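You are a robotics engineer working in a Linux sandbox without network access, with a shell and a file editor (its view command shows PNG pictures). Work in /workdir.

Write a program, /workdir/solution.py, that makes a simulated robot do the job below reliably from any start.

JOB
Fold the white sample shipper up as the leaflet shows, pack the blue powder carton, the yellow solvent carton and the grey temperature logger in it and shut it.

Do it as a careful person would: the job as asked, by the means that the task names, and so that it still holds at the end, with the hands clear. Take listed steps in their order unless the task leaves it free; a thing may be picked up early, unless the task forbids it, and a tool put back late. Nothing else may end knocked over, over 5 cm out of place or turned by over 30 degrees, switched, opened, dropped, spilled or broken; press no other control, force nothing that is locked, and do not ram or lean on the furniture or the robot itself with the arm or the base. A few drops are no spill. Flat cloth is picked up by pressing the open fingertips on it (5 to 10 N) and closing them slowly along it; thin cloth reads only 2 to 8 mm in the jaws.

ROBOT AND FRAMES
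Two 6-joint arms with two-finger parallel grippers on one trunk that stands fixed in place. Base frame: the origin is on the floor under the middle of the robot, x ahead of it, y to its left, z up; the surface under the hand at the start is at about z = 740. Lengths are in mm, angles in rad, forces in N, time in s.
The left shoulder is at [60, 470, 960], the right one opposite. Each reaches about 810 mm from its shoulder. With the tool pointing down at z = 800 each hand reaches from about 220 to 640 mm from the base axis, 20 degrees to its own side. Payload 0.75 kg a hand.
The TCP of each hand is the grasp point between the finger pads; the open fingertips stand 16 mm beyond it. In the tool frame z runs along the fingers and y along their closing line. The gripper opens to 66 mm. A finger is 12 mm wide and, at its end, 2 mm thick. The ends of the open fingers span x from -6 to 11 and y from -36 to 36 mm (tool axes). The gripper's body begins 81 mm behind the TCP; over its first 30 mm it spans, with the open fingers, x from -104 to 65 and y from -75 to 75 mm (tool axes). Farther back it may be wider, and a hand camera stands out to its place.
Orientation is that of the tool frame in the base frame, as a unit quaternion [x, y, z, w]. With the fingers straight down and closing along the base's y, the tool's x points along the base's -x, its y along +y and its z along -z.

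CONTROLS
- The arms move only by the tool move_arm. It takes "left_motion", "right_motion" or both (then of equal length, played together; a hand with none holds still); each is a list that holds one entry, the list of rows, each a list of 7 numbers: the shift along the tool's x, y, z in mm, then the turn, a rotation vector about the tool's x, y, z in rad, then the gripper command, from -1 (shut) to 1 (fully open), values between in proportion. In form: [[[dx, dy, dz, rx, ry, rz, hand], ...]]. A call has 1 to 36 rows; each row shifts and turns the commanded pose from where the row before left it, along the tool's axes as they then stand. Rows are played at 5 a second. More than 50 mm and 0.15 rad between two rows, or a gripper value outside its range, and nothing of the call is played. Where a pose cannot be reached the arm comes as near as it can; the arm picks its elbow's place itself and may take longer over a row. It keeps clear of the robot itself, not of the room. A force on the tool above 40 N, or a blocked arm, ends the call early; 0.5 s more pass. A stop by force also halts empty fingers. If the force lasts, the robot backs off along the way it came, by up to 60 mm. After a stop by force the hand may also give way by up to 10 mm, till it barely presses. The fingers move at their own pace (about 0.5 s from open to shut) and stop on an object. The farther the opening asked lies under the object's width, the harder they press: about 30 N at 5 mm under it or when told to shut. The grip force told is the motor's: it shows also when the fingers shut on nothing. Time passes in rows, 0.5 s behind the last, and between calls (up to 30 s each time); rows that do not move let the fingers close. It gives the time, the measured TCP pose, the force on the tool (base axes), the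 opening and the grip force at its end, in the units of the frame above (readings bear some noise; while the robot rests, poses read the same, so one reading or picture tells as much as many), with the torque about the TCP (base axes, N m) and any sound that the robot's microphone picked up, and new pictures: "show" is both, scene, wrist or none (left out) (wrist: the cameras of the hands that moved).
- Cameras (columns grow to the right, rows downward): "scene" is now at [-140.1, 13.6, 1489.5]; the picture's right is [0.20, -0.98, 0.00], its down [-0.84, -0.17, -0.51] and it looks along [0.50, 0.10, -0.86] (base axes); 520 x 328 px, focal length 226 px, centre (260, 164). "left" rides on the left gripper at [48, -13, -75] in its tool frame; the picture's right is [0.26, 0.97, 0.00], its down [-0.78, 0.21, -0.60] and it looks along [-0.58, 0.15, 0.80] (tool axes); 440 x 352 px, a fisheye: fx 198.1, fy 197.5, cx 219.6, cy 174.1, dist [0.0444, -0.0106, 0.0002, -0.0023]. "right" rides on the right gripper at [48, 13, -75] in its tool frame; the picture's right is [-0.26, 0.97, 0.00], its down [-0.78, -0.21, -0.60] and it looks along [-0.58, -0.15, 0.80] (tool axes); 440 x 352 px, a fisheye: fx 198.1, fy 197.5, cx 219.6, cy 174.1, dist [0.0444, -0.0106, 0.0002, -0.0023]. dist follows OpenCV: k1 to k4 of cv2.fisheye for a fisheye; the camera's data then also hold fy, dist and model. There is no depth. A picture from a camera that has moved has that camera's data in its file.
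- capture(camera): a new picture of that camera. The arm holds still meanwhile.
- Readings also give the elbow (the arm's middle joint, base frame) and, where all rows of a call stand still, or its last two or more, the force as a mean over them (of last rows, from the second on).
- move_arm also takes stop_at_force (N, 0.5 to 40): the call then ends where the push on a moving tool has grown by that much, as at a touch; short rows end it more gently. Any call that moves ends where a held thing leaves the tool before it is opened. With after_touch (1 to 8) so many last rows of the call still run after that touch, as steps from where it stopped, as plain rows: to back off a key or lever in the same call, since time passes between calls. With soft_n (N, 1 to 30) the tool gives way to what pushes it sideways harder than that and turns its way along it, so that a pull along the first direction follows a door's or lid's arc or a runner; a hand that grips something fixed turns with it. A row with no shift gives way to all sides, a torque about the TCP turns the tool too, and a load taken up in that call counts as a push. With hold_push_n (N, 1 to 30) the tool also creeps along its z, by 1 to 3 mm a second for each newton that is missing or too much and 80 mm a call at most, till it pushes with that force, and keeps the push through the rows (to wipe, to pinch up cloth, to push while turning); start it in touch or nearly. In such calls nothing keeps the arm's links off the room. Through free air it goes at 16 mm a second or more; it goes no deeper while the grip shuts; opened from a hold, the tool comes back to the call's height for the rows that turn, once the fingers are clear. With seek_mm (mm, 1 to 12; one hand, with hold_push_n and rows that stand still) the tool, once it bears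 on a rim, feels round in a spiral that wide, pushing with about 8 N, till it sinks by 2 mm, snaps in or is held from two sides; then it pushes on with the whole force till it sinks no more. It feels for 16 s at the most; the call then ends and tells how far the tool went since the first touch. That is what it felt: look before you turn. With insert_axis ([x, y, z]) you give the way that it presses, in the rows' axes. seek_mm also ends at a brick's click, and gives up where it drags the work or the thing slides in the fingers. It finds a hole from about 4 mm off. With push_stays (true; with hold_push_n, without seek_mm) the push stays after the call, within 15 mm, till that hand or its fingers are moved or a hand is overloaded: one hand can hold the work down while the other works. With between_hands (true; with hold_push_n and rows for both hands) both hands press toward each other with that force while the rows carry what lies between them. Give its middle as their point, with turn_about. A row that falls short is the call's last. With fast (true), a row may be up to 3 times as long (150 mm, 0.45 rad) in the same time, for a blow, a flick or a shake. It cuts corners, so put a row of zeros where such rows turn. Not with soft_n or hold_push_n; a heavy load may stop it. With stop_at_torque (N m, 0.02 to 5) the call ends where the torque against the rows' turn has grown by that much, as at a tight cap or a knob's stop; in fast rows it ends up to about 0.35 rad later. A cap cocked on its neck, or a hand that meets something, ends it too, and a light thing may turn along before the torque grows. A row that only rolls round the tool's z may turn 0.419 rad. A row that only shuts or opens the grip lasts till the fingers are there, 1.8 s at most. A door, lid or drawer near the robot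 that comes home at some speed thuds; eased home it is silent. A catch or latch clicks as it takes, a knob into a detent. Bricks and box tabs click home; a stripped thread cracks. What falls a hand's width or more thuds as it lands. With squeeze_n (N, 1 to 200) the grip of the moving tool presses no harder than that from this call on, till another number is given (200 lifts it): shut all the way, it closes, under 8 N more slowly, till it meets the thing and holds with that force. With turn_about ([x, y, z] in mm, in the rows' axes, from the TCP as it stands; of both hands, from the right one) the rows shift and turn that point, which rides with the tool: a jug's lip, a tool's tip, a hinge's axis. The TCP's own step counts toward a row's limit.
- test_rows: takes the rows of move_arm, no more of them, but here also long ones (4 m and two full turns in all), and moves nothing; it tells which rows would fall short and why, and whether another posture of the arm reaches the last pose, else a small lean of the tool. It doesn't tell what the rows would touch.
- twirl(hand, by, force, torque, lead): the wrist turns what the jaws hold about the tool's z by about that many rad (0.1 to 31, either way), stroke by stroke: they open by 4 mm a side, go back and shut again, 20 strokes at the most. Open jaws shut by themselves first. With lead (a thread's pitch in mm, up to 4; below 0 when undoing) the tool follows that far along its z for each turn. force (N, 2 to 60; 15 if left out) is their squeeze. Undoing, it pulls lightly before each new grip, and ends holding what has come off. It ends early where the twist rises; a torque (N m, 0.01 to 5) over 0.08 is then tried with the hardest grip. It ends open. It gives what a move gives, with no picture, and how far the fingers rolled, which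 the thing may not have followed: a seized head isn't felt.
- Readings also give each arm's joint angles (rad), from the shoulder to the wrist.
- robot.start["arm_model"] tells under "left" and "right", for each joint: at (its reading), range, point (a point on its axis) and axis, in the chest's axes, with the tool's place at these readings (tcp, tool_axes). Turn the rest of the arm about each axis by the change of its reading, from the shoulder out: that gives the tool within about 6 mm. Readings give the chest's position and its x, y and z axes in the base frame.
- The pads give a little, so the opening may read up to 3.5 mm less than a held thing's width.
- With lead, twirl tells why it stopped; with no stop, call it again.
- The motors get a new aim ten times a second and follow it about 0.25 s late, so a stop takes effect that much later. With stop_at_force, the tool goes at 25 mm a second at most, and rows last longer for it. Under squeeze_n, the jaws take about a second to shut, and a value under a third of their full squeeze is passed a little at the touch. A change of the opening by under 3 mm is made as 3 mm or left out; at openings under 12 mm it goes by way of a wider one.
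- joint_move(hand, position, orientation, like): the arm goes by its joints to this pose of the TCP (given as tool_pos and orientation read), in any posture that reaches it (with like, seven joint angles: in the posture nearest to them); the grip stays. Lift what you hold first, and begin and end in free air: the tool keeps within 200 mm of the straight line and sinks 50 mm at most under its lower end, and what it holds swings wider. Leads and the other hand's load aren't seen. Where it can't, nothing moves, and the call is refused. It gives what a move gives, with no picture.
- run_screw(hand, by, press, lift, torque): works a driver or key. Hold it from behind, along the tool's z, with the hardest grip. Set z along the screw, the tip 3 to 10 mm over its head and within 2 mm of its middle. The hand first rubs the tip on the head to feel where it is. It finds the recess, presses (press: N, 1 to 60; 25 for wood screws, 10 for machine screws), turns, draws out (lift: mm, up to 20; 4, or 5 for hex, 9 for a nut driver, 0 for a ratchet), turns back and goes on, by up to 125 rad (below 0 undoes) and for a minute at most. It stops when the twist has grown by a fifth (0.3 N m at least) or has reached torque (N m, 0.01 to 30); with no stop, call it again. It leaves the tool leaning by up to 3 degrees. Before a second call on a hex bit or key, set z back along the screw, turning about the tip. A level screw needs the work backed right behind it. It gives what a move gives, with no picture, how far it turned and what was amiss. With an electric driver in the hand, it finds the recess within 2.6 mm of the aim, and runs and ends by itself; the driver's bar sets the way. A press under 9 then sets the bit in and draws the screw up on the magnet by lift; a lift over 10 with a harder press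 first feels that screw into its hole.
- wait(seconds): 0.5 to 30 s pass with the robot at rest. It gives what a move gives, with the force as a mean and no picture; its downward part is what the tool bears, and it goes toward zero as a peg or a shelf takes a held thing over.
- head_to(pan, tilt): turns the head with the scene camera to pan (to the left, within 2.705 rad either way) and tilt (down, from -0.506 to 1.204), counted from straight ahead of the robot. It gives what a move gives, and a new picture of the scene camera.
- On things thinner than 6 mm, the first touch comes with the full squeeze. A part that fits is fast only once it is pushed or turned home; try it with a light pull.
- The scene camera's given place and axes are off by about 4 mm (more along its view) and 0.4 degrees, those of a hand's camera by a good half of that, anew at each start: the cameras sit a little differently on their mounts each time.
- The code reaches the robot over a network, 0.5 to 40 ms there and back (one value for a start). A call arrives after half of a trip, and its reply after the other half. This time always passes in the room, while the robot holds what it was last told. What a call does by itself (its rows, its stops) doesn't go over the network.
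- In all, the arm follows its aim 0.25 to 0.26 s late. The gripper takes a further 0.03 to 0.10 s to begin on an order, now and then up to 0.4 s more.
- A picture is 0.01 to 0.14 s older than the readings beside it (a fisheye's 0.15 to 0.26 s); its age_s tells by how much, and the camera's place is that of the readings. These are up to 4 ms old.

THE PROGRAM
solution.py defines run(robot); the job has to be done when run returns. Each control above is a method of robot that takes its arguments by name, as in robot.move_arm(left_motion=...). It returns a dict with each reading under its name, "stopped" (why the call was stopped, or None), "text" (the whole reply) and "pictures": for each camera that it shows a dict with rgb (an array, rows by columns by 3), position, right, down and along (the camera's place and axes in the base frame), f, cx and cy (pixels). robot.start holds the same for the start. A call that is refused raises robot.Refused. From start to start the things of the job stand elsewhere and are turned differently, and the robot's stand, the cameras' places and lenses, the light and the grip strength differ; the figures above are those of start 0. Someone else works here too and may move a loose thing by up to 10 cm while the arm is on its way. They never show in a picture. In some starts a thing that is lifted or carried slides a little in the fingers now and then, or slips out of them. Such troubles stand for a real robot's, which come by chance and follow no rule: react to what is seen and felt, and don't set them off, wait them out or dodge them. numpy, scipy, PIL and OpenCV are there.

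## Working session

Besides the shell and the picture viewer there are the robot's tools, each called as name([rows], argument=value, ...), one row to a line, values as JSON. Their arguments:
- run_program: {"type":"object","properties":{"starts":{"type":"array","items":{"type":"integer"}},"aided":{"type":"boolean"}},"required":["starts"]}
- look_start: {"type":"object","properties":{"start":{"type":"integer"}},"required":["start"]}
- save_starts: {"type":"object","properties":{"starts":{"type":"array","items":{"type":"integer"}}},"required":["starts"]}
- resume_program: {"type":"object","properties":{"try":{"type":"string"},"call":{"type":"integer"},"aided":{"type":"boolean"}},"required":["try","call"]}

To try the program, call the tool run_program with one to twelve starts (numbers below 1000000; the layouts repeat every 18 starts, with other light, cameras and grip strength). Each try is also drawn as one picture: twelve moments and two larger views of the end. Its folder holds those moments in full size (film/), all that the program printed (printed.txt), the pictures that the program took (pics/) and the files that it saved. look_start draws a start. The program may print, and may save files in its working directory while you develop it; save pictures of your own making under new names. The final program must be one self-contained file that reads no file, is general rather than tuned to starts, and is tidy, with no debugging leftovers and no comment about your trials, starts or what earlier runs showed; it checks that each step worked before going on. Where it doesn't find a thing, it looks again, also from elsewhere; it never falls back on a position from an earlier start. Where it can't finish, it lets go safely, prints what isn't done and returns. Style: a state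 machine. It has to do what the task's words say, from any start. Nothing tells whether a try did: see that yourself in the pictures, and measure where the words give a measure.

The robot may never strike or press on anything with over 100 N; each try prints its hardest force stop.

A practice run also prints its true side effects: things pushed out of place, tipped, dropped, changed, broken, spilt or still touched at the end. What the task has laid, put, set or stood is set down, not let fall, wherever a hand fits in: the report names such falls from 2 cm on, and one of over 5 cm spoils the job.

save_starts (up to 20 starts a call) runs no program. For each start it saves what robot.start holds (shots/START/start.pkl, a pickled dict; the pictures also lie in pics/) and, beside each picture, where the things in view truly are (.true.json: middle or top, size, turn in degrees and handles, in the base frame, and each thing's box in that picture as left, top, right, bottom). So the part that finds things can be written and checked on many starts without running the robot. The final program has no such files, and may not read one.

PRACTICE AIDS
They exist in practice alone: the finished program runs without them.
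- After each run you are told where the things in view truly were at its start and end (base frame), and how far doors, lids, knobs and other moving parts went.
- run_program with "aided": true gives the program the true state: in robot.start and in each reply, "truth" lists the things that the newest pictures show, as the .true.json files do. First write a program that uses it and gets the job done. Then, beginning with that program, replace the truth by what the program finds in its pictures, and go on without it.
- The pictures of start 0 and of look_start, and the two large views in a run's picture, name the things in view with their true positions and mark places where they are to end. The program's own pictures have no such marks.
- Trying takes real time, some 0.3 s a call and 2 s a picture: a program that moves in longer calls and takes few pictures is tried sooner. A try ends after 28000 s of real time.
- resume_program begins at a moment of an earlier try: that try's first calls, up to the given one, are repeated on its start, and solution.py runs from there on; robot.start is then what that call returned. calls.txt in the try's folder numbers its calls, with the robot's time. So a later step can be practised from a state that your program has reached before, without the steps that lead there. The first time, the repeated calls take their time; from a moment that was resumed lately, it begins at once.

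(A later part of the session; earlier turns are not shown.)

run_program(starts=[195,196,197,198,199,200,201,202,203,204,205,206], aided=true)

```text
start 195: the program ran to its end; ended at 812 s after 249 calls; force stops 0; side effects: none; picture: runs/080_start195/film.png
truly, at the start (base frame, mm): white sample shipper middle [254.0, 307.0, 741.0], turned 24.0 degrees; blue powder carton middle [462.0, -83.0, 755.0], turned 167.0 degrees; white sample shipper inside top [253.0, 309.0, 743.0], turned 24.0 degrees; yellow solvent carton middle [442.0, 12.0, 755.0], turned -86.0 degrees; grey temperature logger middle [286.0, -24.0, 749.0], turned -121.0 degrees; white sample shipper right side middle [353.0, 352.0, 741.0], turned to 0.0 degrees (shut 90.0, open 0.0); white sample shipper right back ear middle [319.0, 425.0, 741.0], turned to 0.0 degrees (shut 90.0, open 0.0); white sample shipper right front ear middle [387.0, 276.0, 741.0], turned to -0.0 degrees (shut 90.0, open 0.0); white sample shipper back wall middle [221.0, 381.0, 741.0], turned to -0.0 degrees (shut 90.0, open 0.0); white sample shipper front wall middle [288.0, 233.0, 741.0], turned to -0.0 degrees (shut 90.0, open 0.0); white sample shipper wall top middle [298.0, 211.0, 741.0], turned to -0.0 degrees (shut 90.0, open 0.0); white sample shipper right lid wing middle [277.0, 492.0, 741.0], turned to 0.0 degrees (shut 90.0, open 0.0); white sample shipper inner wall middle [308.0, 189.0, 741.0], turned to -0.0 degrees (shut 90.0, open 0.0); white sample shipper lid middle [189.0, 449.0, 741.0], turned to -0.0 degrees (shut 90.0, open 0.0); white sample shipper left side middle [156.0, 262.0, 741.0], turned to 0.0 degrees (shut 90.0, open 0.0); white sample shipper left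 front ear middle [190.0, 187.0, 741.0], turned to -0.0 degrees (shut 90.0, open 0.0)
truly, at the end (base frame, mm): white sample shipper inside top [375.0, -34.0, 743.0], turned -2.0 degrees; shipper leaflet middle [692.0, 375.0, 873.0], turned -84.0 degrees; white sample shipper wall top middle [373.0, -92.0, 784.0], turned to 92.7 degrees (shut 90.0, open 0.0); white sample shipper front wall middle [373.0, -95.0, 763.0], turned to 89.3 degrees (shut 90.0, open 0.0); white sample shipper inner wall middle [373.0, -88.0, 763.0], turned to 86.3 degrees (shut 90.0, open 0.0)
truly, parts that move: white sample shipper right side turns from 90 (shut) to 0 (open) degrees: 0 at the start, 0 to 146.4 on the way, 89.7 at the end; white sample shipper right back ear turns from 90 (shut) to 0 (open) degrees: 0 at the start, -27.9 to 151.5 on the way, 89.3 at the end; white sample shipper right front ear turns from 90 (shut) to 0 (open) degrees: -0 at the start, -27.9 to 149.7 on the way, 89.6 at the end; white sample shipper back wall turns from 90 (shut) to 0 (open) degrees: -0 at the start, -1.5 to 90.6 on the way, 87.2 at the end; white sample shipper front wall turns from 90 (shut) to 0 (open) degrees: -0 at the start, -2.1 to 90.5 on the way, 89.3 at the end; white sample shipper wall top turns from 90 (shut) to 0 (open) degrees: -0 at the start, -0.6 to 97.5 on the way, 92.7 at the end; white sample shipper right lid wing turns from 90 (shut) to 0 (open) degrees: 0 at the start, -1.2 to 151 on the way, 87.5 at the end; white sample shipper inner wall turns from 90 (shut) to 0 (open) degrees: -0 at the start, -0 to 109.2 on the way, 86.3 at the end
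36 SETBACK [('place', 1832), ('slide', 1823), ('drag', 1774), ('find_box', 1105)]
Setback while bringing the blank between the hands: the shipper is not to be seen.
174 seat.draw_down heard: click, click
END t=812 real=666 at 375 -36 -2 err -1 7 1 RBE89(-1) RW88(+0) BW87(-1) LID95(-0) RS90(+3) FL84(-24) RFE90(-1) IW86(+10) FW89(-1) LFE90(-9) WT93(-9) LS90(+3) LBE89(-1) LW88(+0)

start 196: the program ran to its end; ended at 832 s after 261 calls; force stops 0; side effects: none; picture: runs/080_start196/film.png
truly, at the start (base frame, mm): white sample shipper middle [462.0, 234.0, 741.0], turned -13.0 degrees; blue powder carton middle [467.0, -94.0, 755.0], turned -137.0 degrees; white sample shipper inside top [462.0, 236.0, 743.0], turned -13.0 degrees; yellow solvent carton middle [532.0, 30.0, 755.0], turned 5.0 degrees; grey temperature logger middle [465.0, -191.0, 749.0], turned 162.0 degrees; white sample shipper left front ear middle [338.0, 178.0, 741.0], turned to -0.0 degrees (shut 90.0, open 0.0); white sample shipper left side middle [356.0, 259.0, 741.0], turned to 0.0 degrees (shut 90.0, open 0.0); white sample shipper front wall middle [443.0, 156.0, 741.0], turned to -0.0 degrees (shut 90.0, open 0.0); white sample shipper wall top middle [438.0, 131.0, 741.0], turned to -0.0 degrees (shut 90.0, open 0.0); white sample shipper inner wall middle [432.0, 108.0, 741.0], turned to 0.0 degrees (shut 90.0, open 0.0); white sample shipper left back ear middle [375.0, 337.0, 741.0], turned to 0.0 degrees (shut 90.0, open 0.0); white sample shipper back wall middle [480.0, 313.0, 741.0], turned to -0.0 degrees (shut 90.0, open 0.0); white sample shipper right front ear middle [548.0, 129.0, 741.0], turned to -0.0 degrees (shut 90.0, open 0.0);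 white sample shipper right side middle [567.0, 210.0, 741.0], turned to 0.0 degrees (shut 90.0, open 0.0); white sample shipper left lid wing middle [403.0, 411.0, 741.0], turned to 0.0 degrees (shut 90.0, open 0.0); white sample shipper lid middle [497.0, 386.0, 741.0], turned to -0.0 degrees (shut 90.0, open 0.0)
truly, at the end (base frame, mm): white sample shipper inside top [386.0, -31.0, 743.0], turned -1.0 degrees; white sample shipper wall top middle [385.0, -88.0, 785.0], turned to 90.0 degrees (shut 90.0, open 0.0); white sample shipper front wall middle [385.0, -92.0, 763.0], turned to 89.3 degrees (shut 90.0, open 0.0); white sample shipper inner wall middle [385.0, -84.0, 763.0], turned to 89.0 degrees (shut 90.0, open 0.0); white sample shipper lid flap middle [386.0, -80.0, 765.0], turned to 85.5 degrees (shut 90.0, open 0.0)
truly, parts that move: white sample shipper left front ear turns from 90 (shut) to 0 (open) degrees: -0 at the start, -28 to 150.5 on the way, 89.6 at the end; white sample shipper left side turns from 90 (shut) to 0 (open) degrees: 0 at the start, 0 to 146.6 on the way, 89.3 at the end; white sample shipper front wall turns from 90 (shut) to 0 (open) degrees: -0 at the start, -2.9 to 90.1 on the way, 89.3 at the end; white sample shipper wall top turns from 90 (shut) to 0 (open) degrees: -0 at the start, -0.6 to 97.9 on the way, 90 at the end; white sample shipper inner wall turns from 90 (shut) to 0 (open) degrees: 0 at the start, 0 to 109.1 on the way, 89 at the end; white sample shipper left back ear turns from 90 (shut) to 0 (open) degrees: 0 at the start, -27.9 to 149.5 on the way, 89.3 at the end; white sample shipper back wall turns from 90 (shut) to 0 (open) degrees: -0 at the start, -1.7 to 90.6 on the way, 87.1 at the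 end; white sample shipper right front ear turns from 90 (shut) to 0 (open) degrees: -0 at the start, -27.9 to 150.8 on the way, 89.6 at the end
45 SETBACK [('place', 1832), ('slide', 1825), ('stroke', 1804), ('to', 879)]
Setback while bringing the blank between the hands: the left arm does not reach [497. 135. 759.].
54 SETBACK [('place', 1832), ('slide', 1825), ('stroke', 1804), ('to', 879)]
Setback while bringing the blank between the hands: the left arm does not reach [497. 134. 759.].
186 seat.draw_down heard: click, click
END t=832 real=704 at 386 -32 -1 err -4 1 0 LW88(-1) LBE89(-2) LS89(+3) LID94(-1) FL86(-25) BW87(-4) LFE90(-6) IW89(+7) RW88(+2) WT90(-8) FW89(-0) RBE89(-2) RS89(+3) RFE90(-7)

start 197: the program ran to its end; ended at 800 s after 245 calls; force stops 0; side effects: none; picture: runs/080_start197/film.png
truly, at the start (base frame, mm): white sample shipper middle [320.0, 231.0, 741.0], turned -84.0 degrees; blue powder carton middle [241.0, -142.0, 755.0], turned 34.0 degrees; white sample shipper inside top [322.0, 231.0, 743.0], turned -84.0 degrees; yellow solvent carton middle [456.0, -21.0, 755.0], turned 104.0 degrees; grey temperature logger middle [318.0, 14.0, 749.0], turned -83.0 degrees; white sample shipper back wall middle [400.0, 240.0, 741.0], turned to -0.0 degrees (shut 90.0, open 0.0); white sample shipper left back ear middle [388.0, 347.0, 741.0], turned to 0.0 degrees (shut 90.0, open 0.0); white sample shipper lid middle [475.0, 248.0, 741.0], turned to -0.0 degrees (shut 90.0, open 0.0); white sample shipper left side middle [308.0, 338.0, 741.0], turned to 0.0 degrees (shut 90.0, open 0.0); white sample shipper left lid wing middle [468.0, 345.0, 741.0], turned to 0.0 degrees (shut 90.0, open 0.0); white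 sample shipper right back ear middle [411.0, 132.0, 741.0], turned to 0.0 degrees (shut 90.0, open 0.0); white sample shipper lid flap middle [546.0, 255.0, 741.0], turned to 0.0 degrees (shut 90.0, open 0.0); white sample shipper front wall middle [240.0, 222.0, 741.0], turned to -0.0 degrees (shut 90.0, open 0.0); white sample shipper right lid wing middle [488.0, 151.0, 741.0], turned to 0.0 degrees (shut 90.0, open 0.0); white sample shipper right side middle [332.0, 123.0, 741.0], turned to 0.0 degrees (shut 90.0, open 0.0); white sample shipper left front ear middle [226.0, 329.0, 741.0], turned to -0.0 degrees (shut 90.0, open 0.0)
truly, at the end (base frame, mm): white sample shipper inside top [375.0, -34.0, 743.0], turned -1.0 degrees; white sample shipper wall top middle [374.0, -91.0, 785.0], turned to 89.5 degrees (shut 90.0, open 0.0); white sample shipper front wall middle [373.0, -95.0, 763.0], turned to 89.3 degrees (shut 90.0, open 0.0); white sample shipper inner wall middle [374.0, -87.0, 763.0], turned to 89.6 degrees (shut 90.0, open 0.0)
truly, parts that move: white sample shipper back wall turns from 90 (shut) to 0 (open) degrees: -0 at the start, -0.8 to 90.6 on the way, 87.2 at the end; white sample shipper left back ear turns from 90 (shut) to 0 (open) degrees: 0 at the start, -37.7 to 150.2 on the way, 89.4 at the end; white sample shipper lid turns from 90 (shut) to 0 (open) degrees: -0 at the start, -0.4 to 94.7 on the way, 94.7 at the end; white sample shipper left side turns from 90 (shut) to 0 (open) degrees: 0 at the start, 0 to 148.8 on the way, 90.3 at the end; white sample shipper left lid wing turns from 90 (shut) to 0 (open) degrees: 0 at the start, 0 to 149.1 on the way, 87.7 at the end; white sample shipper right back ear turns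 from 90 (shut) to 0 (open) degrees: 0 at the start, -26.6 to 149.5 on the way, 89.3 at the end; white sample shipper lid flap turns from 90 (shut) to 0 (open) degrees: 0 at the start, -12.1 to 119.1 on the way, 84.8 at the end; white sample shipper front wall turns from 90 (shut) to 0 (open) degrees: -0 at the start, -3.2 to 90.7 on the way, 89.3 at the end
27 SETBACK [('clear', 1758), ('run', 1592)]
Setback while moving the items out of the way: the logger is not between the fingers.
170 seat.draw_down heard: click, click
END t=800 real=683 at 375 -35 -1 err 1 3 -0 LS90(+2) LFE90(-5) LBE89(-2) RFE90(-4) RS90(+2) LW88(-0) FW89(-1) RBE89(-1) BW87(+1) WT90(-8) IW90(+6) LID95(-2) FL85(-24) RW88(+0)

start 198: the program ran to its end; ended at 789 s after 235 calls; force stops 0; side effects: none; picture: runs/080_start198/film.png
truly, at the start (base frame, mm): white sample shipper middle [362.0, 279.0, 741.0], turned 6.0 degrees; blue powder carton middle [318.0, -79.0, 755.0], turned 115.0 degrees; white sample shipper inside top [362.0, 281.0, 743.0], turned 6.0 degrees; yellow solvent carton middle [312.0, 22.0, 755.0], turned 53.0 degrees; grey temperature logger middle [233.0, -63.0, 749.0], turned 54.0 degrees; white sample shipper back wall middle [354.0, 359.0, 741.0], turned to -0.0 degrees (shut 90.0, open 0.0); white sample shipper lid middle [347.0, 434.0, 741.0], turned to -0.0 degrees (shut 90.0, open 0.0); white sample shipper left back ear middle [247.0, 348.0, 741.0], turned to 0.0 degrees (shut 90.0, open 0.0); white sample shipper left side middle [254.0, 268.0, 741.0], turned to 0.0 degrees (shut 90.0, open 0.0); white sample shipper left lid wing middle [249.0, 428.0, 741.0], turned to 0.0 degrees (shut 90.0, open 0.0); white sample shipper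 right back ear middle [462.0, 369.0, 741.0], turned to 0.0 degrees (shut 90.0, open 0.0); white sample shipper right lid wing middle [444.0, 446.0, 741.0], turned to 0.0 degrees (shut 90.0, open 0.0); white sample shipper right side middle [470.0, 289.0, 741.0], turned to 0.0 degrees (shut 90.0, open 0.0); white sample shipper inner wall middle [375.0, 149.0, 741.0], turned to 0.0 degrees (shut 90.0, open 0.0); white sample shipper front wall middle [370.0, 199.0, 741.0], turned to -0.0 degrees (shut 90.0, open 0.0); white sample shipper lid flap middle [340.0, 505.0, 741.0], turned to 0.0 degrees (shut 90.0, open 0.0)
truly, at the end (base frame, mm): white sample shipper inside top [377.0, -39.0, 743.0], turned -1.0 degrees; white sample shipper wall top middle [376.0, -97.0, 784.0], turned to 91.0 degrees (shut 90.0, open 0.0); white sample shipper front wall middle [376.0, -100.0, 763.0], turned to 89.3 degrees (shut 90.0, open 0.0); white sample shipper inner wall middle [376.0, -93.0, 763.0], turned to 88.1 degrees (shut 90.0, open 0.0)
truly, parts that move: white sample shipper back wall turns from 90 (shut) to 0 (open) degrees: -0 at the start, -3.4 to 90.6 on the way, 87.3 at the end; white sample shipper lid turns from 90 (shut) to 0 (open) degrees: -0 at the start, -0.3 to 95.7 on the way, 95.7 at the end; white sample shipper left back ear turns from 90 (shut) to 0 (open) degrees: 0 at the start, -44.7 to 150.8 on the way, 89.3 at the end; white sample shipper left side turns from 90 (shut) to 0 (open) degrees: 0 at the start, 0 to 150.5 on the way, 89.7 at the end; white sample shipper left lid wing turns from 90 (shut) to 0 (open) degrees: 0 at the start, 0 to 150 on the way, 87.5 at the end; white sample shipper right back ear turns from 90 (shut) to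 0 (open) degrees: 0 at the start, -39.7 to 150.6 on the way, 89.3 at the end; white sample shipper right lid wing turns from 90 (shut) to 0 (open) degrees: 0 at the start, -0.1 to 151 on the way, 87.7 at the end; white sample shipper right side turns from 90 (shut) to 0 (open) degrees: 0 at the start, 0 to 149.3 on the way, 89.8 at the end
160 seat.draw_down heard: click, click
END t=789 real=654 at 377 -41 -1 err -4 8 1 LW88(+0) LID96(-1) FL84(-24) BW87(+0) LBE89(-3) IW88(+9) RW88(+1) WT91(-9) LS90(+3) RBE89(-1) FW89(-1) RS90(+2) LFE90(-6) RFE90(-4)

start 199: the program ran to its end; ended at 820 s after 246 calls; force stops 0; side effects: none; picture: runs/080_start199/film.png
truly, at the start (base frame, mm): white sample shipper middle [424.0, 244.0, 741.0], turned 60.0 degrees; blue powder carton middle [278.0, -93.0, 755.0], turned 45.0 degrees; white sample shipper inside top [422.0, 244.0, 743.0], turned 60.0 degrees; yellow solvent carton middle [319.0, 62.0, 755.0], turned 129.0 degrees; grey temperature logger middle [497.0, -55.0, 749.0], turned 10.0 degrees; white sample shipper back wall middle [354.0, 284.0, 741.0], turned to -0.0 degrees (shut 90.0, open 0.0); white sample shipper lid middle [289.0, 322.0, 741.0], turned to -0.0 degrees (shut 90.0, open 0.0); white sample shipper right back ear middle [409.0, 377.0, 741.0], turned to 0.0 degrees (shut 90.0, open 0.0); white sample shipper right side middle [478.0, 337.0, 741.0], turned to 0.0 degrees (shut 90.0, open 0.0); white sample shipper left back ear middle [300.0, 191.0, 741.0], turned to 0.0 degrees (shut 90.0, open 0.0); white sample shipper left side middle [369.0, 150.0, 741.0], turned to 0.0 degrees (shut 90.0, open 0.0); white sample shipper front wall middle [493.0, 203.0,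 741.0], turned to -0.0 degrees (shut 90.0, open 0.0); white sample shipper right lid wing middle [335.0, 408.0, 741.0], turned to 0.0 degrees (shut 90.0, open 0.0); white sample shipper left lid wing middle [237.0, 239.0, 741.0], turned to 0.0 degrees (shut 90.0, open 0.0); white sample shipper wall top middle [515.0, 190.0, 741.0], turned to -0.0 degrees (shut 90.0, open 0.0); white sample shipper right front ear middle [550.0, 295.0, 741.0], turned to -0.0 degrees (shut 90.0, open 0.0)
truly, at the end (base frame, mm): white sample shipper middle [383.0, -31.0, 741.0], turned 0.0 degrees; white sample shipper inside top [383.0, -29.0, 743.0], turned 0.0 degrees; white sample shipper wall top middle [384.0, -87.0, 785.0], turned to 90.5 degrees (shut 90.0, open 0.0); shipper leaflet middle [678.0, 379.0, 873.0], turned -80.0 degrees; white sample shipper front wall middle [384.0, -90.0, 763.0], turned to 89.3 degrees (shut 90.0, open 0.0); white sample shipper inner wall middle [384.0, -83.0, 763.0], turned to 88.6 degrees (shut 90.0, open 0.0); white sample shipper lid flap middle [384.0, -79.0, 767.0], turned to 86.3 degrees (shut 90.0, open 0.0)
truly, parts that move: white sample shipper back wall turns from 90 (shut) to 0 (open) degrees: -0 at the start, -4.1 to 90.6 on the way, 87 at the end; white sample shipper lid turns from 90 (shut) to 0 (open) degrees: -0 at the start, -2.3 to 93.1 on the way, 93.1 at the end; white sample shipper right back ear turns from 90 (shut) to 0 (open) degrees: 0 at the start, -27.9 to 151 on the way, 89.3 at the end; white sample shipper right side turns from 90 (shut) to 0 (open) degrees: 0 at the start, 0 to 146.4 on the way, 89.2 at the end; white sample shipper left back ear turns from 90 (shut) to 0 (open) degrees: 0 at the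 start, -45.9 to 149.2 on the way, 89.3 at the end; white sample shipper left side turns from 90 (shut) to 0 (open) degrees: 0 at the start, 0 to 150.9 on the way, 89.5 at the end; white sample shipper front wall turns from 90 (shut) to 0 (open) degrees: -0 at the start, -1.3 to 90.4 on the way, 89.3 at the end; white sample shipper right lid wing turns from 90 (shut) to 0 (open) degrees: 0 at the start, -0.2 to 150.2 on the way, 87.9 at the end
15 SETBACK [('clear', 1758), ('run', 1592)]
Setback while moving the items out of the way: the blue carton is not between the fingers.
171 seat.draw_down heard: click, click
END t=820 real=674 at 383 -31 0 err 1 -6 -0 RW88(-0) FL86(-27) LID93(+1) RBE89(+0) BW87(-4) LW88(+1) RS89(+0) LBE89(-1) LS90(+4) LFE90(-8) RFE90(-6) FW89(+1) WT90(-8) IW89(+7)

start 200: the program ran to its end; ended at 715 s after 216 calls; force stops 0; side effects: none; picture: runs/080_start200/film.png
truly, at the start (base frame, mm): white sample shipper middle [431.0, 125.0, 741.0], turned -23.0 degrees; blue powder carton middle [351.0, -355.0, 755.0], turned -36.0 degrees; white sample shipper inside top [432.0, 127.0, 743.0], turned -23.0 degrees; yellow solvent carton middle [403.0, -133.0, 755.0], turned 165.0 degrees; grey temperature logger middle [309.0, -78.0, 749.0], turned -129.0 degrees; white sample shipper inner wall middle [381.0, 5.0, 741.0], turned to 0.0 degrees (shut 90.0, open 0.0); white sample shipper wall top middle [390.0, 28.0, 741.0], turned to -0.0 degrees (shut 90.0, open 0.0); white sample shipper left front ear middle [300.0, 91.0, 741.0], turned to -0.0 degrees (shut 90.0, open 0.0); white sample shipper right front ear middle [499.0, 7.0, 741.0], turned to -0.0 degrees (shut 90.0, open 0.0); white sample shipper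 front wall middle [400.0, 51.0, 741.0], turned to -0.0 degrees (shut 90.0, open 0.0); white sample shipper left side middle [332.0, 167.0, 741.0], turned to 0.0 degrees (shut 90.0, open 0.0); white sample shipper left back ear middle [363.0, 241.0, 741.0], turned to 0.0 degrees (shut 90.0, open 0.0); white sample shipper right side middle [531.0, 83.0, 741.0], turned to 0.0 degrees (shut 90.0, open 0.0); white sample shipper back wall middle [463.0, 200.0, 741.0], turned to -0.0 degrees (shut 90.0, open 0.0); white sample shipper left lid wing middle [403.0, 310.0, 741.0], turned to 0.0 degrees (shut 90.0, open 0.0); white sample shipper lid middle [492.0, 269.0, 741.0], turned to -0.0 degrees (shut 90.0, open 0.0)
truly, at the end (base frame, mm): white sample shipper inside top [389.0, -32.0, 743.0], turned 0.0 degrees; white sample shipper wall top middle [389.0, -90.0, 785.0], turned to 87.0 degrees (shut 90.0, open 0.0); white sample shipper front wall middle [389.0, -93.0, 763.0], turned to 89.3 degrees (shut 90.0, open 0.0); white sample shipper inner wall middle [389.0, -86.0, 764.0], turned to 92.1 degrees (shut 90.0, open 0.0); white sample shipper lid flap middle [389.0, -81.0, 765.0], turned to 85.5 degrees (shut 90.0, open 0.0)
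truly, parts that move: white sample shipper inner wall turns from 90 (shut) to 0 (open) degrees: 0 at the start, 0 to 108.5 on the way, 92.1 at the end; white sample shipper wall top turns from 90 (shut) to 0 (open) degrees: -0 at the start, -0.6 to 97.7 on the way, 87 at the end; white sample shipper left front ear turns from 90 (shut) to 0 (open) degrees: -0 at the start, -27.9 to 150.5 on the way, 89.5 at the end; white sample shipper right front ear turns from 90 (shut) to 0 (open) degrees: -0 at the start, -27 to 151.6 on the way, 89.6 at the end; white sample shipper front wall turns from 90 (shut) to 0 (open) degrees: -0 at the start, -2.2 to 90 on the way, 89.3 at the end; white sample shipper left side turns from 90 (shut) to 0 (open) degrees: 0 at the start, 0 to 146.3 on the way, 89.4 at the end; white sample shipper left back ear turns from 90 (shut) to 0 (open) degrees: 0 at the start, -27.9 to 150.2 on the way, 89.3 at the end; white sample shipper right side turns from 90 (shut) to 0 (open) degrees: 0 at the start, 0 to 145.7 on the way, 89.4 at the end
141 seat.draw_down heard: click, click
END t=715 real=612 at 389 -34 0 err -6 -0 -0 IW92(+4) LW88(-0) WT87(-4) RFE90(-4) FW89(-1) LBE89(-0) FL86(-25) LFE90(-5) LID94(-2) LS89(+4) RS89(+0) BW87(-2) RW88(+2) RBE89(-1)

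start 201: the program ran to its end; ended at 807 s after 251 calls; force stops 0; side effects: none; picture: runs/080_start201/film.png
truly, at the start (base frame, mm): white sample shipper middle [472.0, 174.0, 741.0], turned 70.0 degrees; blue powder carton middle [359.0, -209.0, 755.0], turned 82.0 degrees; white sample shipper inside top [470.0, 175.0, 743.0], turned 70.0 degrees; yellow solvent carton middle [327.0, -8.0, 755.0], turned -170.0 degrees; grey temperature logger middle [524.0, -60.0, 749.0], turned -137.0 degrees; white sample shipper back wall middle [396.0, 201.0, 741.0], turned to -0.0 degrees (shut 90.0, open 0.0); white sample shipper lid middle [325.0, 227.0, 741.0], turned to -0.0 degrees (shut 90.0, open 0.0); white sample shipper left back ear middle [360.0, 100.0, 741.0], turned to 0.0 degrees (shut 90.0, open 0.0); white sample shipper left lid wing middle [289.0, 136.0, 741.0], turned to 0.0 degrees (shut 90.0, open 0.0); white sample shipper left side middle [436.0, 72.0, 741.0], turned to 0.0 degrees (shut 90.0, open 0.0); white sample shipper right back ear middle [433.0, 303.0, 741.0], turned to 0.0 degrees (shut 90.0, open 0.0); white sample shipper lid flap middle [258.0, 251.0, 741.0], turned to 0.0 degrees (shut 90.0, open 0.0); white sample shipper right lid wing middle [355.0, 320.0, 741.0], turned to 0.0 degrees (shut 90.0, open 0.0); white sample shipper right side middle [508.0, 276.0, 741.0], turned to 0.0 degrees (shut 90.0, open 0.0); white sample shipper front wall middle [548.0, 147.0, 741.0], turned to -0.0 degrees (shut 90.0, open 0.0); white sample shipper left front ear middle [514.0, 45.0, 741.0], turned to -0.0 degrees (shut 90.0, open 0.0)
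truly, at the end (base frame, mm): white sample shipper inside top [384.0, -34.0, 743.0], turned 0.0 degrees; white sample shipper wall top middle [384.0, -92.0, 784.0], turned to 91.1 degrees (shut 90.0, open 0.0); white sample shipper front wall middle [384.0, -95.0, 763.0], turned to 89.3 degrees (shut 90.0, open 0.0); white sample shipper inner wall middle [384.0, -88.0, 763.0], turned to 87.9 degrees (shut 90.0, open 0.0); white sample shipper lid flap middle [384.0, -83.0, 764.0], turned to 85.1 degrees (shut 90.0, open 0.0)
truly, parts that move: white sample shipper back wall turns from 90 (shut) to 0 (open) degrees: -0 at the start, -2.2 to 90.6 on the way, 87.1 at the end; white sample shipper lid turns from 90 (shut) to 0 (open) degrees: -0 at the start, -0.4 to 94.4 on the way, 94.4 at the end; white sample shipper left back ear turns from 90 (shut) to 0 (open) degrees: 0 at the start, -37.3 to 150.6 on the way, 89.3 at the end; white sample shipper left lid wing turns from 90 (shut) to 0 (open) degrees: 0 at the start, 0 to 151.1 on the way, 88 at the end; white sample shipper left side turns from 90 (shut) to 0 (open) degrees: 0 at the start, 0 to 148.7 on the way, 90 at the end; white sample shipper right back ear turns from 90 (shut) to 0 (open) degrees: 0 at the start, -36 to 150.6 on the way, 89.4 at the end; white sample shipper lid flap turns from 90 (shut) to 0 (open) degrees: 0 at the start, -16.8 to 101.4 on the way, 85.1 at the end; white sample shipper right lid wing turns from 90 (shut) to 0 (open) degrees: 0 at the start, -0.1 to 150.5 on the way, 87.7 at the end
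15 SETBACK [('clear', 1758), ('run', 1592)]
Setback while moving the items out of the way: the blue carton is not between the fingers.
176 seat.draw_down heard: click, click
END t=807 real=652 at 384 -36 0 err -4 -1 -1 RW88(+1) LS90(+2) LBE89(-1) LFE90(-7) FL85(-26) RBE89(-1) LW88(+2) LID94(+1) BW87(-1) RS90(+2) FW89(-1) RFE90(-4) WT91(-9) IW88(+9)

start 202: the program ran to its end; ended at 841 s after 260 calls; force stops 0; side effects: none; picture: runs/080_start202/film.png
truly, at the start (base frame, mm): white sample shipper middle [317.0, 333.0, 741.0], turned -79.0 degrees; blue powder carton middle [449.0, 137.0, 755.0], turned -51.0 degrees; white sample shipper inside top [318.0, 333.0, 743.0], turned -79.0 degrees; yellow solvent carton middle [315.0, 126.0, 755.0], turned -42.0 degrees; grey temperature logger middle [314.0, -95.0, 749.0], turned 121.0 degrees; white sample shipper left back ear middle [375.0, 454.0, 741.0], turned to 0.0 degrees (shut 90.0, open 0.0); white sample shipper left side middle [296.0, 439.0, 741.0], turned to 0.0 degrees (shut 90.0, open 0.0); white sample shipper left lid wing middle [454.0, 459.0, 741.0], turned to 0.0 degrees (shut 90.0, open 0.0); white sample shipper back wall middle [396.0, 348.0, 741.0], turned to -0.0 degrees (shut 90.0, open 0.0); white sample shipper left front ear middle [215.0, 423.0, 741.0], turned to -0.0 degrees (shut 90.0, open 0.0); white sample shipper right front ear middle [256.0, 211.0, 741.0], turned to -0.0 degrees (shut 90.0, open 0.0); white sample shipper lid middle [470.0, 362.0, 741.0], turned to -0.0 degrees (shut 90.0, open 0.0); white sample shipper right side middle [337.0, 227.0, 741.0], turned to 0.0 degrees (shut 90.0, open 0.0); white sample shipper front wall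 middle [237.0, 318.0, 741.0], turned to -0.0 degrees (shut 90.0, open 0.0); white sample shipper wall top middle [213.0, 313.0, 741.0], turned to -0.0 degrees (shut 90.0, open 0.0); white sample shipper lid flap middle [540.0, 376.0, 741.0], turned to 0.0 degrees (shut 90.0, open 0.0)
truly, at the end (base frame, mm): white sample shipper middle [388.0, -29.0, 741.0], turned 0.0 degrees; white sample shipper inside top [388.0, -27.0, 743.0], turned 0.0 degrees; white sample shipper wall top middle [388.0, -85.0, 785.0], turned to 88.6 degrees (shut 90.0, open 0.0); white sample shipper front wall middle [388.0, -88.0, 763.0], turned to 89.3 degrees (shut 90.0, open 0.0); white sample shipper inner wall middle [388.0, -81.0, 764.0], turned to 90.4 degrees (shut 90.0, open 0.0); white sample shipper lid flap middle [388.0, -76.0, 765.0], turned to 85.4 degrees (shut 90.0, open 0.0)
truly, parts that move: white sample shipper left back ear turns from 90 (shut) to 0 (open) degrees: 0 at the start, -31.4 to 150.5 on the way, 89.3 at the end; white sample shipper left side turns from 90 (shut) to 0 (open) degrees: 0 at the start, 0 to 147.4 on the way, 89.3 at the end; white sample shipper left lid wing turns from 90 (shut) to 0 (open) degrees: 0 at the start, 0 to 149.9 on the way, 87.6 at the end; white sample shipper back wall turns from 90 (shut) to 0 (open) degrees: -0 at the start, -2.4 to 90.6 on the way, 87.1 at the end; white sample shipper left front ear turns from 90 (shut) to 0 (open) degrees: -0 at the start, -31.5 to 150.2 on the way, 89.5 at the end; white sample shipper right front ear turns from 90 (shut) to 0 (open) degrees: -0 at the start, -23.5 to 151.5 on the way, 89.6 at the end; white sample shipper lid turns from 90 (shut) to 0 (open) degrees: -0 at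 the start, -0.6 to 94.1 on the way, 94.1 at the end; white sample shipper right side turns from 90 (shut) to 0 (open) degrees: 0 at the start, 0 to 144.5 on the way, 89.3 at the end
185 seat.draw_down heard: click, click
END t=841 real=705 at 388 -29 0 err 0 -3 -0 LS89(+3) LFE90(-6) LBE89(-0) RFE90(-2) RS89(+3) FW89(-1) BW87(-1) WT89(-9) LW88(+2) IW90(+3) LID94(+1) FL85(-28) RW88(+1) RBE89(-0)

start 203: the program ran to its end; ended at 794 s after 243 calls; force stops 0; side effects: none; picture: runs/080_start203/film.png
truly, at the start (base frame, mm): white sample shipper middle [397.0, 237.0, 741.0], turned -69.0 degrees; blue powder carton middle [387.0, -49.0, 755.0], turned -67.0 degrees; white sample shipper inside top [399.0, 238.0, 743.0], turned -69.0 degrees; yellow solvent carton middle [382.0, -176.0, 755.0], turned 126.0 degrees; grey temperature logger middle [494.0, 58.0, 749.0], turned -70.0 degrees; white sample shipper right front ear middle [359.0, 106.0, 741.0], turned to -0.0 degrees (shut 90.0, open 0.0); white sample shipper right side middle [436.0, 136.0, 741.0], turned to 0.0 degrees (shut 90.0, open 0.0); white sample shipper left back ear middle [433.0, 366.0, 741.0], turned to 0.0 degrees (shut 90.0, open 0.0); white sample shipper left side middle [358.0, 338.0, 741.0], turned to 0.0 degrees (shut 90.0, open 0.0); white sample shipper left lid wing middle [510.0, 385.0, 741.0], turned to 0.0 degrees (shut 90.0, open 0.0); white sample shipper back wall middle [473.0, 266.0, 741.0], turned to -0.0 degrees (shut 90.0, open 0.0); white sample shipper inner wall middle [276.0, 190.0, 741.0], turned to 0.0 degrees (shut 90.0, open 0.0); white sample shipper wall top middle [299.0, 199.0, 741.0], turned to -0.0 degrees (shut 90.0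, open 0.0); white sample shipper front wall middle [322.0, 208.0, 741.0], turned to -0.0 degrees (shut 90.0, open 0.0); white sample shipper lid middle [543.0, 293.0, 741.0], turned to -0.0 degrees (shut 90.0, open 0.0); white sample shipper left front ear middle [281.0, 308.0, 741.0], turned to -0.0 degrees (shut 90.0, open 0.0)
truly, at the end (base frame, mm): white sample shipper inside top [371.0, -35.0, 743.0], turned -1.0 degrees; white sample shipper wall top middle [371.0, -93.0, 785.0], turned to 90.2 degrees (shut 90.0, open 0.0); white sample shipper front wall middle [370.0, -96.0, 763.0], turned to 89.3 degrees (shut 90.0, open 0.0); white sample shipper inner wall middle [371.0, -89.0, 763.0], turned to 88.9 degrees (shut 90.0, open 0.0); white sample shipper lid flap middle [371.0, -85.0, 764.0], turned to 84.8 degrees (shut 90.0, open 0.0)
truly, parts that move: white sample shipper right front ear turns from 90 (shut) to 0 (open) degrees: -0 at the start, -27.7 to 149.9 on the way, 89.6 at the end; white sample shipper right side turns from 90 (shut) to 0 (open) degrees: 0 at the start, 0 to 146 on the way, 89.8 at the end; white sample shipper left back ear turns from 90 (shut) to 0 (open) degrees: 0 at the start, -28.5 to 149.9 on the way, 89.3 at the end; white sample shipper left side turns from 90 (shut) to 0 (open) degrees: 0 at the start, 0 to 146.8 on the way, 89.8 at the end; white sample shipper left lid wing turns from 90 (shut) to 0 (open) degrees: 0 at the start, 0 to 151 on the way, 87.8 at the end; white sample shipper back wall turns from 90 (shut) to 0 (open) degrees: -0 at the start, -2.7 to 90.6 on the way, 87.2 at the end; white sample shipper inner wall turns from 90 (shut) to 0 (open) degrees: 0 at the start, 0 to 110.9 on the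 way, 88.9 at the end; white sample shipper wall top turns from 90 (shut) to 0 (open) degrees: -0 at the start, -0.6 to 98.3 on the way, 90.2 at the end
168 seat.draw_down heard: click, click
END t=794 real=663 at 371 -37 -1 err 6 3 0 RFE90(-1) LS90(+3) LFE90(-5) LBE89(-2) RS90(+3) LW88(-2) IW89(+8) WT90(-7) FW89(-2) RBE89(-0) BW87(+1) LID95(-2) FL85(-26) RW88(+2)

start 204: the program ran to its end; ended at 771 s after 227 calls; force stops 0; side effects: none; picture: runs/080_start204/film.png
truly, at the start (base frame, mm): white sample shipper middle [484.0, 194.0, 741.0], turned -25.0 degrees; blue powder carton middle [381.0, -27.0, 755.0], turned -158.0 degrees; white sample shipper inside top [485.0, 196.0, 743.0], turned -25.0 degrees; yellow solvent carton middle [301.0, -129.0, 755.0], turned 76.0 degrees; grey temperature logger middle [505.0, -204.0, 749.0], turned -115.0 degrees; white sample shipper inner wall middle [429.0, 76.0, 741.0], turned to 0.0 degrees (shut 90.0, open 0.0); white sample shipper wall top middle [440.0, 98.0, 741.0], turned to -0.0 degrees (shut 90.0, open 0.0); white sample shipper left front ear middle [351.0, 164.0, 741.0], turned to -0.0 degrees (shut 90.0, open 0.0); white sample shipper front wall middle [450.0, 121.0, 741.0], turned to -0.0 degrees (shut 90.0, open 0.0); white sample shipper left side middle [386.0, 240.0, 741.0], turned to 0.0 degrees (shut 90.0, open 0.0); white sample shipper right front ear middle [547.0, 74.0, 741.0], turned to -0.0 degrees (shut 90.0, open 0.0); white sample shipper left back ear middle [420.0, 312.0, 741.0], turned to 0.0 degrees (shut 90.0, open 0.0); white sample shipper right side middle [582.0, 149.0, 741.0], turned to 0.0 degrees (shut 90.0, open 0.0); white sample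 shipper back wall middle [518.0, 268.0, 741.0], turned to -0.0 degrees (shut 90.0, open 0.0)
truly, at the end (base frame, mm): white sample shipper inside top [391.0, -32.0, 743.0], turned -1.0 degrees; white sample shipper wall top middle [390.0, -90.0, 785.0], turned to 87.5 degrees (shut 90.0, open 0.0); white sample shipper front wall middle [390.0, -93.0, 763.0], turned to 89.3 degrees (shut 90.0, open 0.0); white sample shipper inner wall middle [390.0, -86.0, 764.0], turned to 91.6 degrees (shut 90.0, open 0.0); white sample shipper lid flap middle [391.0, -82.0, 765.0], turned to 85.5 degrees (shut 90.0, open 0.0)
truly, parts that move: white sample shipper inner wall turns from 90 (shut) to 0 (open) degrees: 0 at the start, 0 to 108 on the way, 91.6 at the end; white sample shipper wall top turns from 90 (shut) to 0 (open) degrees: -0 at the start, -0.6 to 98.2 on the way, 87.5 at the end; white sample shipper left front ear turns from 90 (shut) to 0 (open) degrees: -0 at the start, -37.4 to 150.3 on the way, 89.5 at the end; white sample shipper front wall turns from 90 (shut) to 0 (open) degrees: -0 at the start, -1.7 to 90.6 on the way, 89.3 at the end; white sample shipper left side turns from 90 (shut) to 0 (open) degrees: 0 at the start, -0.1 to 148.7 on the way, 89.3 at the end; white sample shipper right front ear turns from 90 (shut) to 0 (open) degrees: -0 at the start, -44.3 to 151.7 on the way, 89.6 at the end; white sample shipper left back ear turns from 90 (shut) to 0 (open) degrees: 0 at the start, -37.3 to 149.8 on the way, 89.4 at the end; white sample shipper right side turns from 90 (shut) to 0 (open) degrees: 0 at the start, 0 to 150.5 on the way, 89.8 at the end
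152 seat.draw_down heard: click, click
END t=771 real=627 at 391 -34 -1 err -2 1 -0 IW92(+5) LW88(-1) LBE89(-1) WT88(-5) LS89(+3) FW89(-1) LFE90(-5) RFE90(-1) LID94(+2) BW87(-2) FL86(-27) RW88(+2) RBE89(-0) RS90(+3)

start 205: the program ran to its end; ended at 793 s after 237 calls; force stops 0; side effects: none; picture: runs/080_start205/film.png
truly, at the start (base frame, mm): white sample shipper middle [450.0, 166.0, 741.0], turned -3.0 degrees; blue powder carton middle [558.0, -213.0, 755.0], turned -83.0 degrees; white sample shipper inside top [451.0, 168.0, 743.0], turned -3.0 degrees; yellow solvent carton middle [475.0, -93.0, 755.0], turned 139.0 degrees; grey temperature logger middle [392.0, -76.0, 749.0], turned -85.0 degrees; white sample shipper left front ear middle [338.0, 90.0, 741.0], turned to -0.0 degrees (shut 90.0, open 0.0); white sample shipper left side middle [343.0, 172.0, 741.0], turned to 0.0 degrees (shut 90.0, open 0.0); white sample shipper left back ear middle [348.0, 252.0, 741.0], turned to 0.0 degrees (shut 90.0, open 0.0); white sample shipper front wall middle [446.0, 85.0, 741.0], turned to -0.0 degrees (shut 90.0, open 0.0); white sample shipper wall top middle [444.0, 61.0, 741.0], turned to -0.0 degrees (shut 90.0, open 0.0); white sample shipper inner wall middle [443.0, 36.0, 741.0], turned to 0.0 degrees (shut 90.0, open 0.0); white sample shipper back wall middle [455.0, 247.0, 741.0], turned to -0.0 degrees (shut 90.0, open 0.0); white sample shipper left lid wing middle [362.0, 331.0, 741.0], turned to 0.0 degrees (shut 90.0, open 0.0); white sample shipper right front ear middle [553.0, 77.0, 741.0], turned to -0.0 degrees (shut 90.0, open 0.0); white sample shipper lid middle [460.0, 322.0, 741.0], turned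 to -0.0 degrees (shut 90.0, open 0.0); white sample shipper right side middle [558.0, 160.0, 741.0], turned to 0.0 degrees (shut 90.0, open 0.0)
truly, at the end (base frame, mm): white sample shipper inside top [386.0, -32.0, 743.0], turned -1.0 degrees; white sample shipper wall top middle [385.0, -90.0, 784.0], turned to 91.0 degrees (shut 90.0, open 0.0); white sample shipper front wall middle [385.0, -94.0, 763.0], turned to 89.3 degrees (shut 90.0, open 0.0); white sample shipper inner wall middle [385.0, -86.0, 763.0], turned to 88.0 degrees (shut 90.0, open 0.0)
truly, parts that move: white sample shipper left front ear turns from 90 (shut) to 0 (open) degrees: -0 at the start, -40.6 to 151.1 on the way, 89.6 at the end; white sample shipper left side turns from 90 (shut) to 0 (open) degrees: 0 at the start, 0 to 149.5 on the way, 90.3 at the end; white sample shipper left back ear turns from 90 (shut) to 0 (open) degrees: 0 at the start, -40.6 to 150.8 on the way, 89.4 at the end; white sample shipper front wall turns from 90 (shut) to 0 (open) degrees: -0 at the start, -2.9 to 90.7 on the way, 89.3 at the end; white sample shipper wall top turns from 90 (shut) to 0 (open) degrees: -0 at the start, -0 to 98.3 on the way, 91 at the end; white sample shipper inner wall turns from 90 (shut) to 0 (open) degrees: 0 at the start, 0 to 110.7 on the way, 88 at the end; white sample shipper back wall turns from 90 (shut) to 0 (open) degrees: -0 at the start, -3.3 to 90.6 on the way, 87.2 at the end; white sample shipper left lid wing turns from 90 (shut) to 0 (open) degrees: 0 at the start, 0 to 150.7 on the way, 88 at the end
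162 seat.draw_down heard: click, click
END t=793 real=651 at 386 -34 -1 err -2 0 -0 LW88(-0) FL85(-24) LBE89(-0) LID95(-2) BW87(+2) LFE90(-2) IW88(+7) LS90(+2) WT91(-10) RW88(+1) FW89(-2) RBE89(+0) RS90(+2) RFE90(-4)

start 206: the program ran to its end; ended at 797 s after 238 calls; force stops 0; side effects: none; picture: runs/080_start206/film.png
truly, at the start (base frame, mm): white sample shipper middle [338.0, 344.0, 741.0], turned 42.0 degrees; blue powder carton middle [236.0, 134.0, 755.0], turned 11.0 degrees; white sample shipper inside top [337.0, 345.0, 743.0], turned 42.0 degrees; yellow solvent carton middle [296.0, -88.0, 755.0], turned 3.0 degrees; grey temperature logger middle [388.0, -77.0, 749.0], turned 83.0 degrees; white sample shipper left front ear middle [312.0, 210.0, 741.0], turned to -0.0 degrees (shut 90.0, open 0.0); white sample shipper right side middle [419.0, 416.0, 741.0], turned to 0.0 degrees (shut 90.0, open 0.0); white sample shipper right front ear middle [473.0, 354.0, 741.0], turned to -0.0 degrees (shut 90.0, open 0.0); white sample shipper front wall middle [391.0, 283.0, 741.0], turned to -0.0 degrees (shut 90.0, open 0.0); white sample shipper left side middle [257.0, 272.0, 741.0], turned to 0.0 degrees (shut 90.0, open 0.0); white sample shipper wall top middle [408.0, 265.0, 741.0], turned to -0.0 degrees (shut 90.0, open 0.0); white sample shipper inner wall middle [424.0, 247.0, 741.0], turned to 0.0 degrees (shut 90.0, open 0.0); white sample shipper right back ear middle [365.0, 475.0, 741.0], turned to 0.0 degrees (shut 90.0, open 0.0); white sample shipper back wall middle [284.0, 404.0, 741.0], turned to -0.0 degrees (shut 90.0, open 0.0); shipper leaflet middle [685.0, 246.0, 873.0], turned -91.0 degrees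; white sample shipper right lid wing middle [305.0, 527.0, 741.0], turned to 0.0 degrees (shut 90.0, open 0.0)
truly, at the end (base frame, mm): white sample shipper middle [384.0, -34.0, 741.0], turned 0.0 degrees; white sample shipper inside top [384.0, -33.0, 743.0], turned 0.0 degrees; white sample shipper wall top middle [384.0, -90.0, 785.0], turned to 90.4 degrees (shut 90.0, open 0.0); white sample shipper front wall middle [384.0, -94.0, 763.0], turned to 89.3 degrees (shut 90.0, open 0.0); white sample shipper inner wall middle [384.0, -87.0, 763.0], turned to 88.6 degrees (shut 90.0, open 0.0); white sample shipper lid flap middle [384.0, -82.0, 767.0], turned to 86.1 degrees (shut 90.0, open 0.0)
truly, parts that move: white sample shipper left front ear turns from 90 (shut) to 0 (open) degrees: -0 at the start, -27.9 to 150.2 on the way, 89.5 at the end; white sample shipper right side turns from 90 (shut) to 0 (open) degrees: 0 at the start, 0 to 148.8 on the way, 89.4 at the end; white sample shipper right front ear turns from 90 (shut) to 0 (open) degrees: -0 at the start, -37.5 to 151 on the way, 89.6 at the end; white sample shipper front wall turns from 90 (shut) to 0 (open) degrees: -0 at the start, -3.2 to 90 on the way, 89.3 at the end; white sample shipper left side turns from 90 (shut) to 0 (open) degrees: 0 at the start, 0 to 146.5 on the way, 89.2 at the end; white sample shipper wall top turns from 90 (shut) to 0 (open) degrees: -0 at the start, -0.5 to 97.7 on the way, 90.4 at the end; white sample shipper inner wall turns from 90 (shut) to 0 (open) degrees: 0 at the start, 0 to 110.4 on the way, 88.6 at the end; white sample shipper right back ear turns from 90 (shut) to 0 (open) degrees: 0 at the start, -37.5 to 150.1 on the way, 89.3 at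 the end
163 seat.draw_down heard: click, click
END t=797 real=649 at 384 -34 0 err -1 1 -0 BW87(-2) LID93(-1) RW88(+2) RBE89(-1) FL86(-26) RS89(+0) LW88(+1) LFE90(-5) LBE89(-1) LS89(+4) FW89(-1) RFE90(-9) WT90(-9) IW89(+8)
```

```bash
cd /workdir && sed -n 1735,1850p solution.py
```

```text
        """Draw one of some items that cannot be gripped where they lie toward a free spot within easy reach."""
        for item, arm in itertools.product(items, (self.right, self.left)):
            spots = [spot for spot in (item.pose.p + 70 * level(way) for way in range(0, 360, 30))
                     if self.table.margin(spot) > 29 and self.room(spot, item) > 70
                     and np.linalg.norm(self.box.points() - spot, axis=1).min() > 45]
            spots.sort(key=lambda spot: np.linalg.norm(spot - EASY_REACH))
            draw = Draw(self, arm, item, [Pose(spot, item.pose.R) for spot in spots], 0, 8)
            if draw.approach():
                draw.run()
                return self.withdraw()
        raise Setback('there is no way to grip an item')

    def clear(self):
        """Park one item that lies where the blank has to turn."""
        missing = self.find_items(SLOTS)
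        if missing:
            raise Setback(f'the {missing[0]} is not to be seen')
        in_the_way = sorted((item for item in self.items.values() if not self.parked(item)), key=lambda item: item['y'])
        if not in_the_way:
            return State.PLACE
        for gap, arm, item in itertools.product(Carry.GAPS, (self.right, self.left), in_the_way):
            carry = Carry(self, arm, item, self.free_places(item, *PLACES[arm.side]), 42, gap)
            if carry.approach():
                carry.run()
                self.withdraw()
                return State.CLEAR
        self.draw_out(in_the_way)
        return State.CLEAR

    def drag(self, goal):
        """Draw the blank's middle to a goal with one fingertip."""
        to_box = self.box.pose.R.T
        spot = BLANK_MIDDLE + to_box @ [np.clip(340 - (self.box.pose @ BLANK_MIDDLE)[0], -50, 50), 0, 0]
        self.hold_down(self.left, spot[:2], 180 - self.box['yaw'], (to_box @ [0, 15, 0])[:2], 10)
        self.feel(self.left, CARD)
        shift = goal - self.box.pose @ BLANK_MIDDLE
        self.rig.play(self.left.path().press(4 * unit(shift) - 10 * UP, 1).by(shift, 18).pause(2))
        self.box.expect({'x': self.box['x'] + shift[0], 'y': self.box['y'] + shift[1]}, 20)
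        self.lift_off(self.left)
        self.find_box({'scene': self.overview()}, 60, 30)

    def lever(self, arm, turn):
        """How far from the blank's middle a fingertip is to turn it: on flat card, and off the creases."""
        ways = -arm.sign * np.array([level(90 + turn * part - self.box['yaw']) for part in (-0.5, -0.25, 0, 0.25)])
        if max(self.box['left side'], self.box['right side']) < 30:
            lengths = np.clip(72 / abs(ways[:, 0]).max(), 92, 120) - np.arange(0, 30, 4)
        else:
            lengths = (82, 90, 74, 96, 66)
        creases = np.array([self.box.crease(panel)[0][1] for panel in ('lid', 'front wall')]) - BLANK_MIDDLE[1]
        return max(lengths, key=lambda length: min(10, *abs(length * ways[0, 1] - creases)))

    def stroke(self, goal, turn):
        """Turn the blank with a fingertip of each hand while its middle goes to a goal."""
        def tips(arm, part, height):
            middle = self.box.pose @ BLANK_MIDDLE * (1 - part) + goal * part
            spot = middle - arm.sign * levers[arm] * level(90 + turn * (part - 0.5)) + UP * height
            return tips_at(spot, pointing(180, (np.interp(spot[0], (370, 500), (0, -25)), -20 * arm.sign)))

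        arms, levers = self.rig.arms, {arm: self.lever(arm, turn) for arm in self.rig.arms}
        self.track(self.look(*(self.route(arm, tips(arm, 0, 70), 0) for arm in arms)))
        self.rig.play(*(arm.path().line(tips(arm, 0, 15)).line(tips(arm, 0, CARD), 6) for arm in arms))
        self.rig.play(*(arm.path().press(-10 * UP) for arm in arms), squeeze_n=200)
        for arm in arms:
            self.feel(arm, CARD)
        shift = goal - self.box.pose @ BLANK_MIDDLE
        travel = np.linalg.norm(shift) + abs(turn) * RAD * max(levers.values())
        paths = [arm.path() for arm in arms]
        for part, path in itertools.product(steps_to(0, travel, 9) / travel, paths):
            drag = unit(tips(path.arm, part, 0).p - tips(path.arm, part - 0.01, 0).p)
            path.to(tips(path.arm, part, CARD), 3 * drag - 10 * UP)
        self.rig.play(*(path.pause(2) for path in paths))
        yaw = self.box['yaw'] + 0.6 * turn
        self.box.expect(dict(zip(POSE_KEYS, (*(goal - 0.3 * shift - rz(yaw) @ BLANK_MIDDLE)[:2], yaw))), 8)
        views = self.look(*(arm.path().press(NO_FORCE, 2).back(70) for arm in arms))
        self.find_box({'scene': views['scene']}, 60, 35)
        self.track(views)

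    def slide(self, x, y, yaw, slack=1):
        """Bring the blank to a station while its middle panels still lie flat."""
        goal = on_table(x, y, yaw) @ BLANK_MIDDLE
        turning_place = np.array([np.clip(self.table.back - 245, 310, 430), 45, TABLE])
        for _ in range(12):
            middle, turn = self.box.pose @ BLANK_MIDDLE, wrap(yaw - self.box['yaw'])
            target = turning_place if abs(turn) > 62 else goal
            if abs(turn) < 4 * slack and np.linalg.norm(goal - middle) < 9 * slack:
                return self.withdraw()
            if np.linalg.norm(target - middle) > 110 or np.linalg.norm(middle - shoulder('right')) > 760:
                self.withdraw()
                self.drag(turning_place)
            else:
                self.stroke(target, np.clip((turn + LOST_TURN * np.sign(turn) * (abs(turn) > 4)) / FOLLOWS, -62, 62))
        raise Setback('the blank does not follow the fingertips')

    def sides_station(self):
        return np.clip(self.table.back - 255, 335, 400), 0, -55

    def place(self):
        self.slide(*self.sides_station())
        self.calibrate(5)
        return State.SIDES

    # ------------------------------------------------------------------------ the tray

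    def sides(self):
        """Raise each side with one hand while the other holds the base down."""
        for worker, holder in (self.rig.arms, self.rig.arms[::-1]):
            if self.box[worker.side + ' side'] < SideWall.UPRIGHT - 12:
                self.slide(*self.sides_station())
                heading, lean = (180, (27, 0)) if holder is self.right else (-150, (-27, 13))
                self.hold_down(holder, (holder.sign * 26, SideWall.Y), heading, lean, 22)
                SideWall(self, worker).work()
                self.lift_off(holder)
                self.withdraw()
        return State.FRONT_EARS

    def ears(self, worker, end, y):
```

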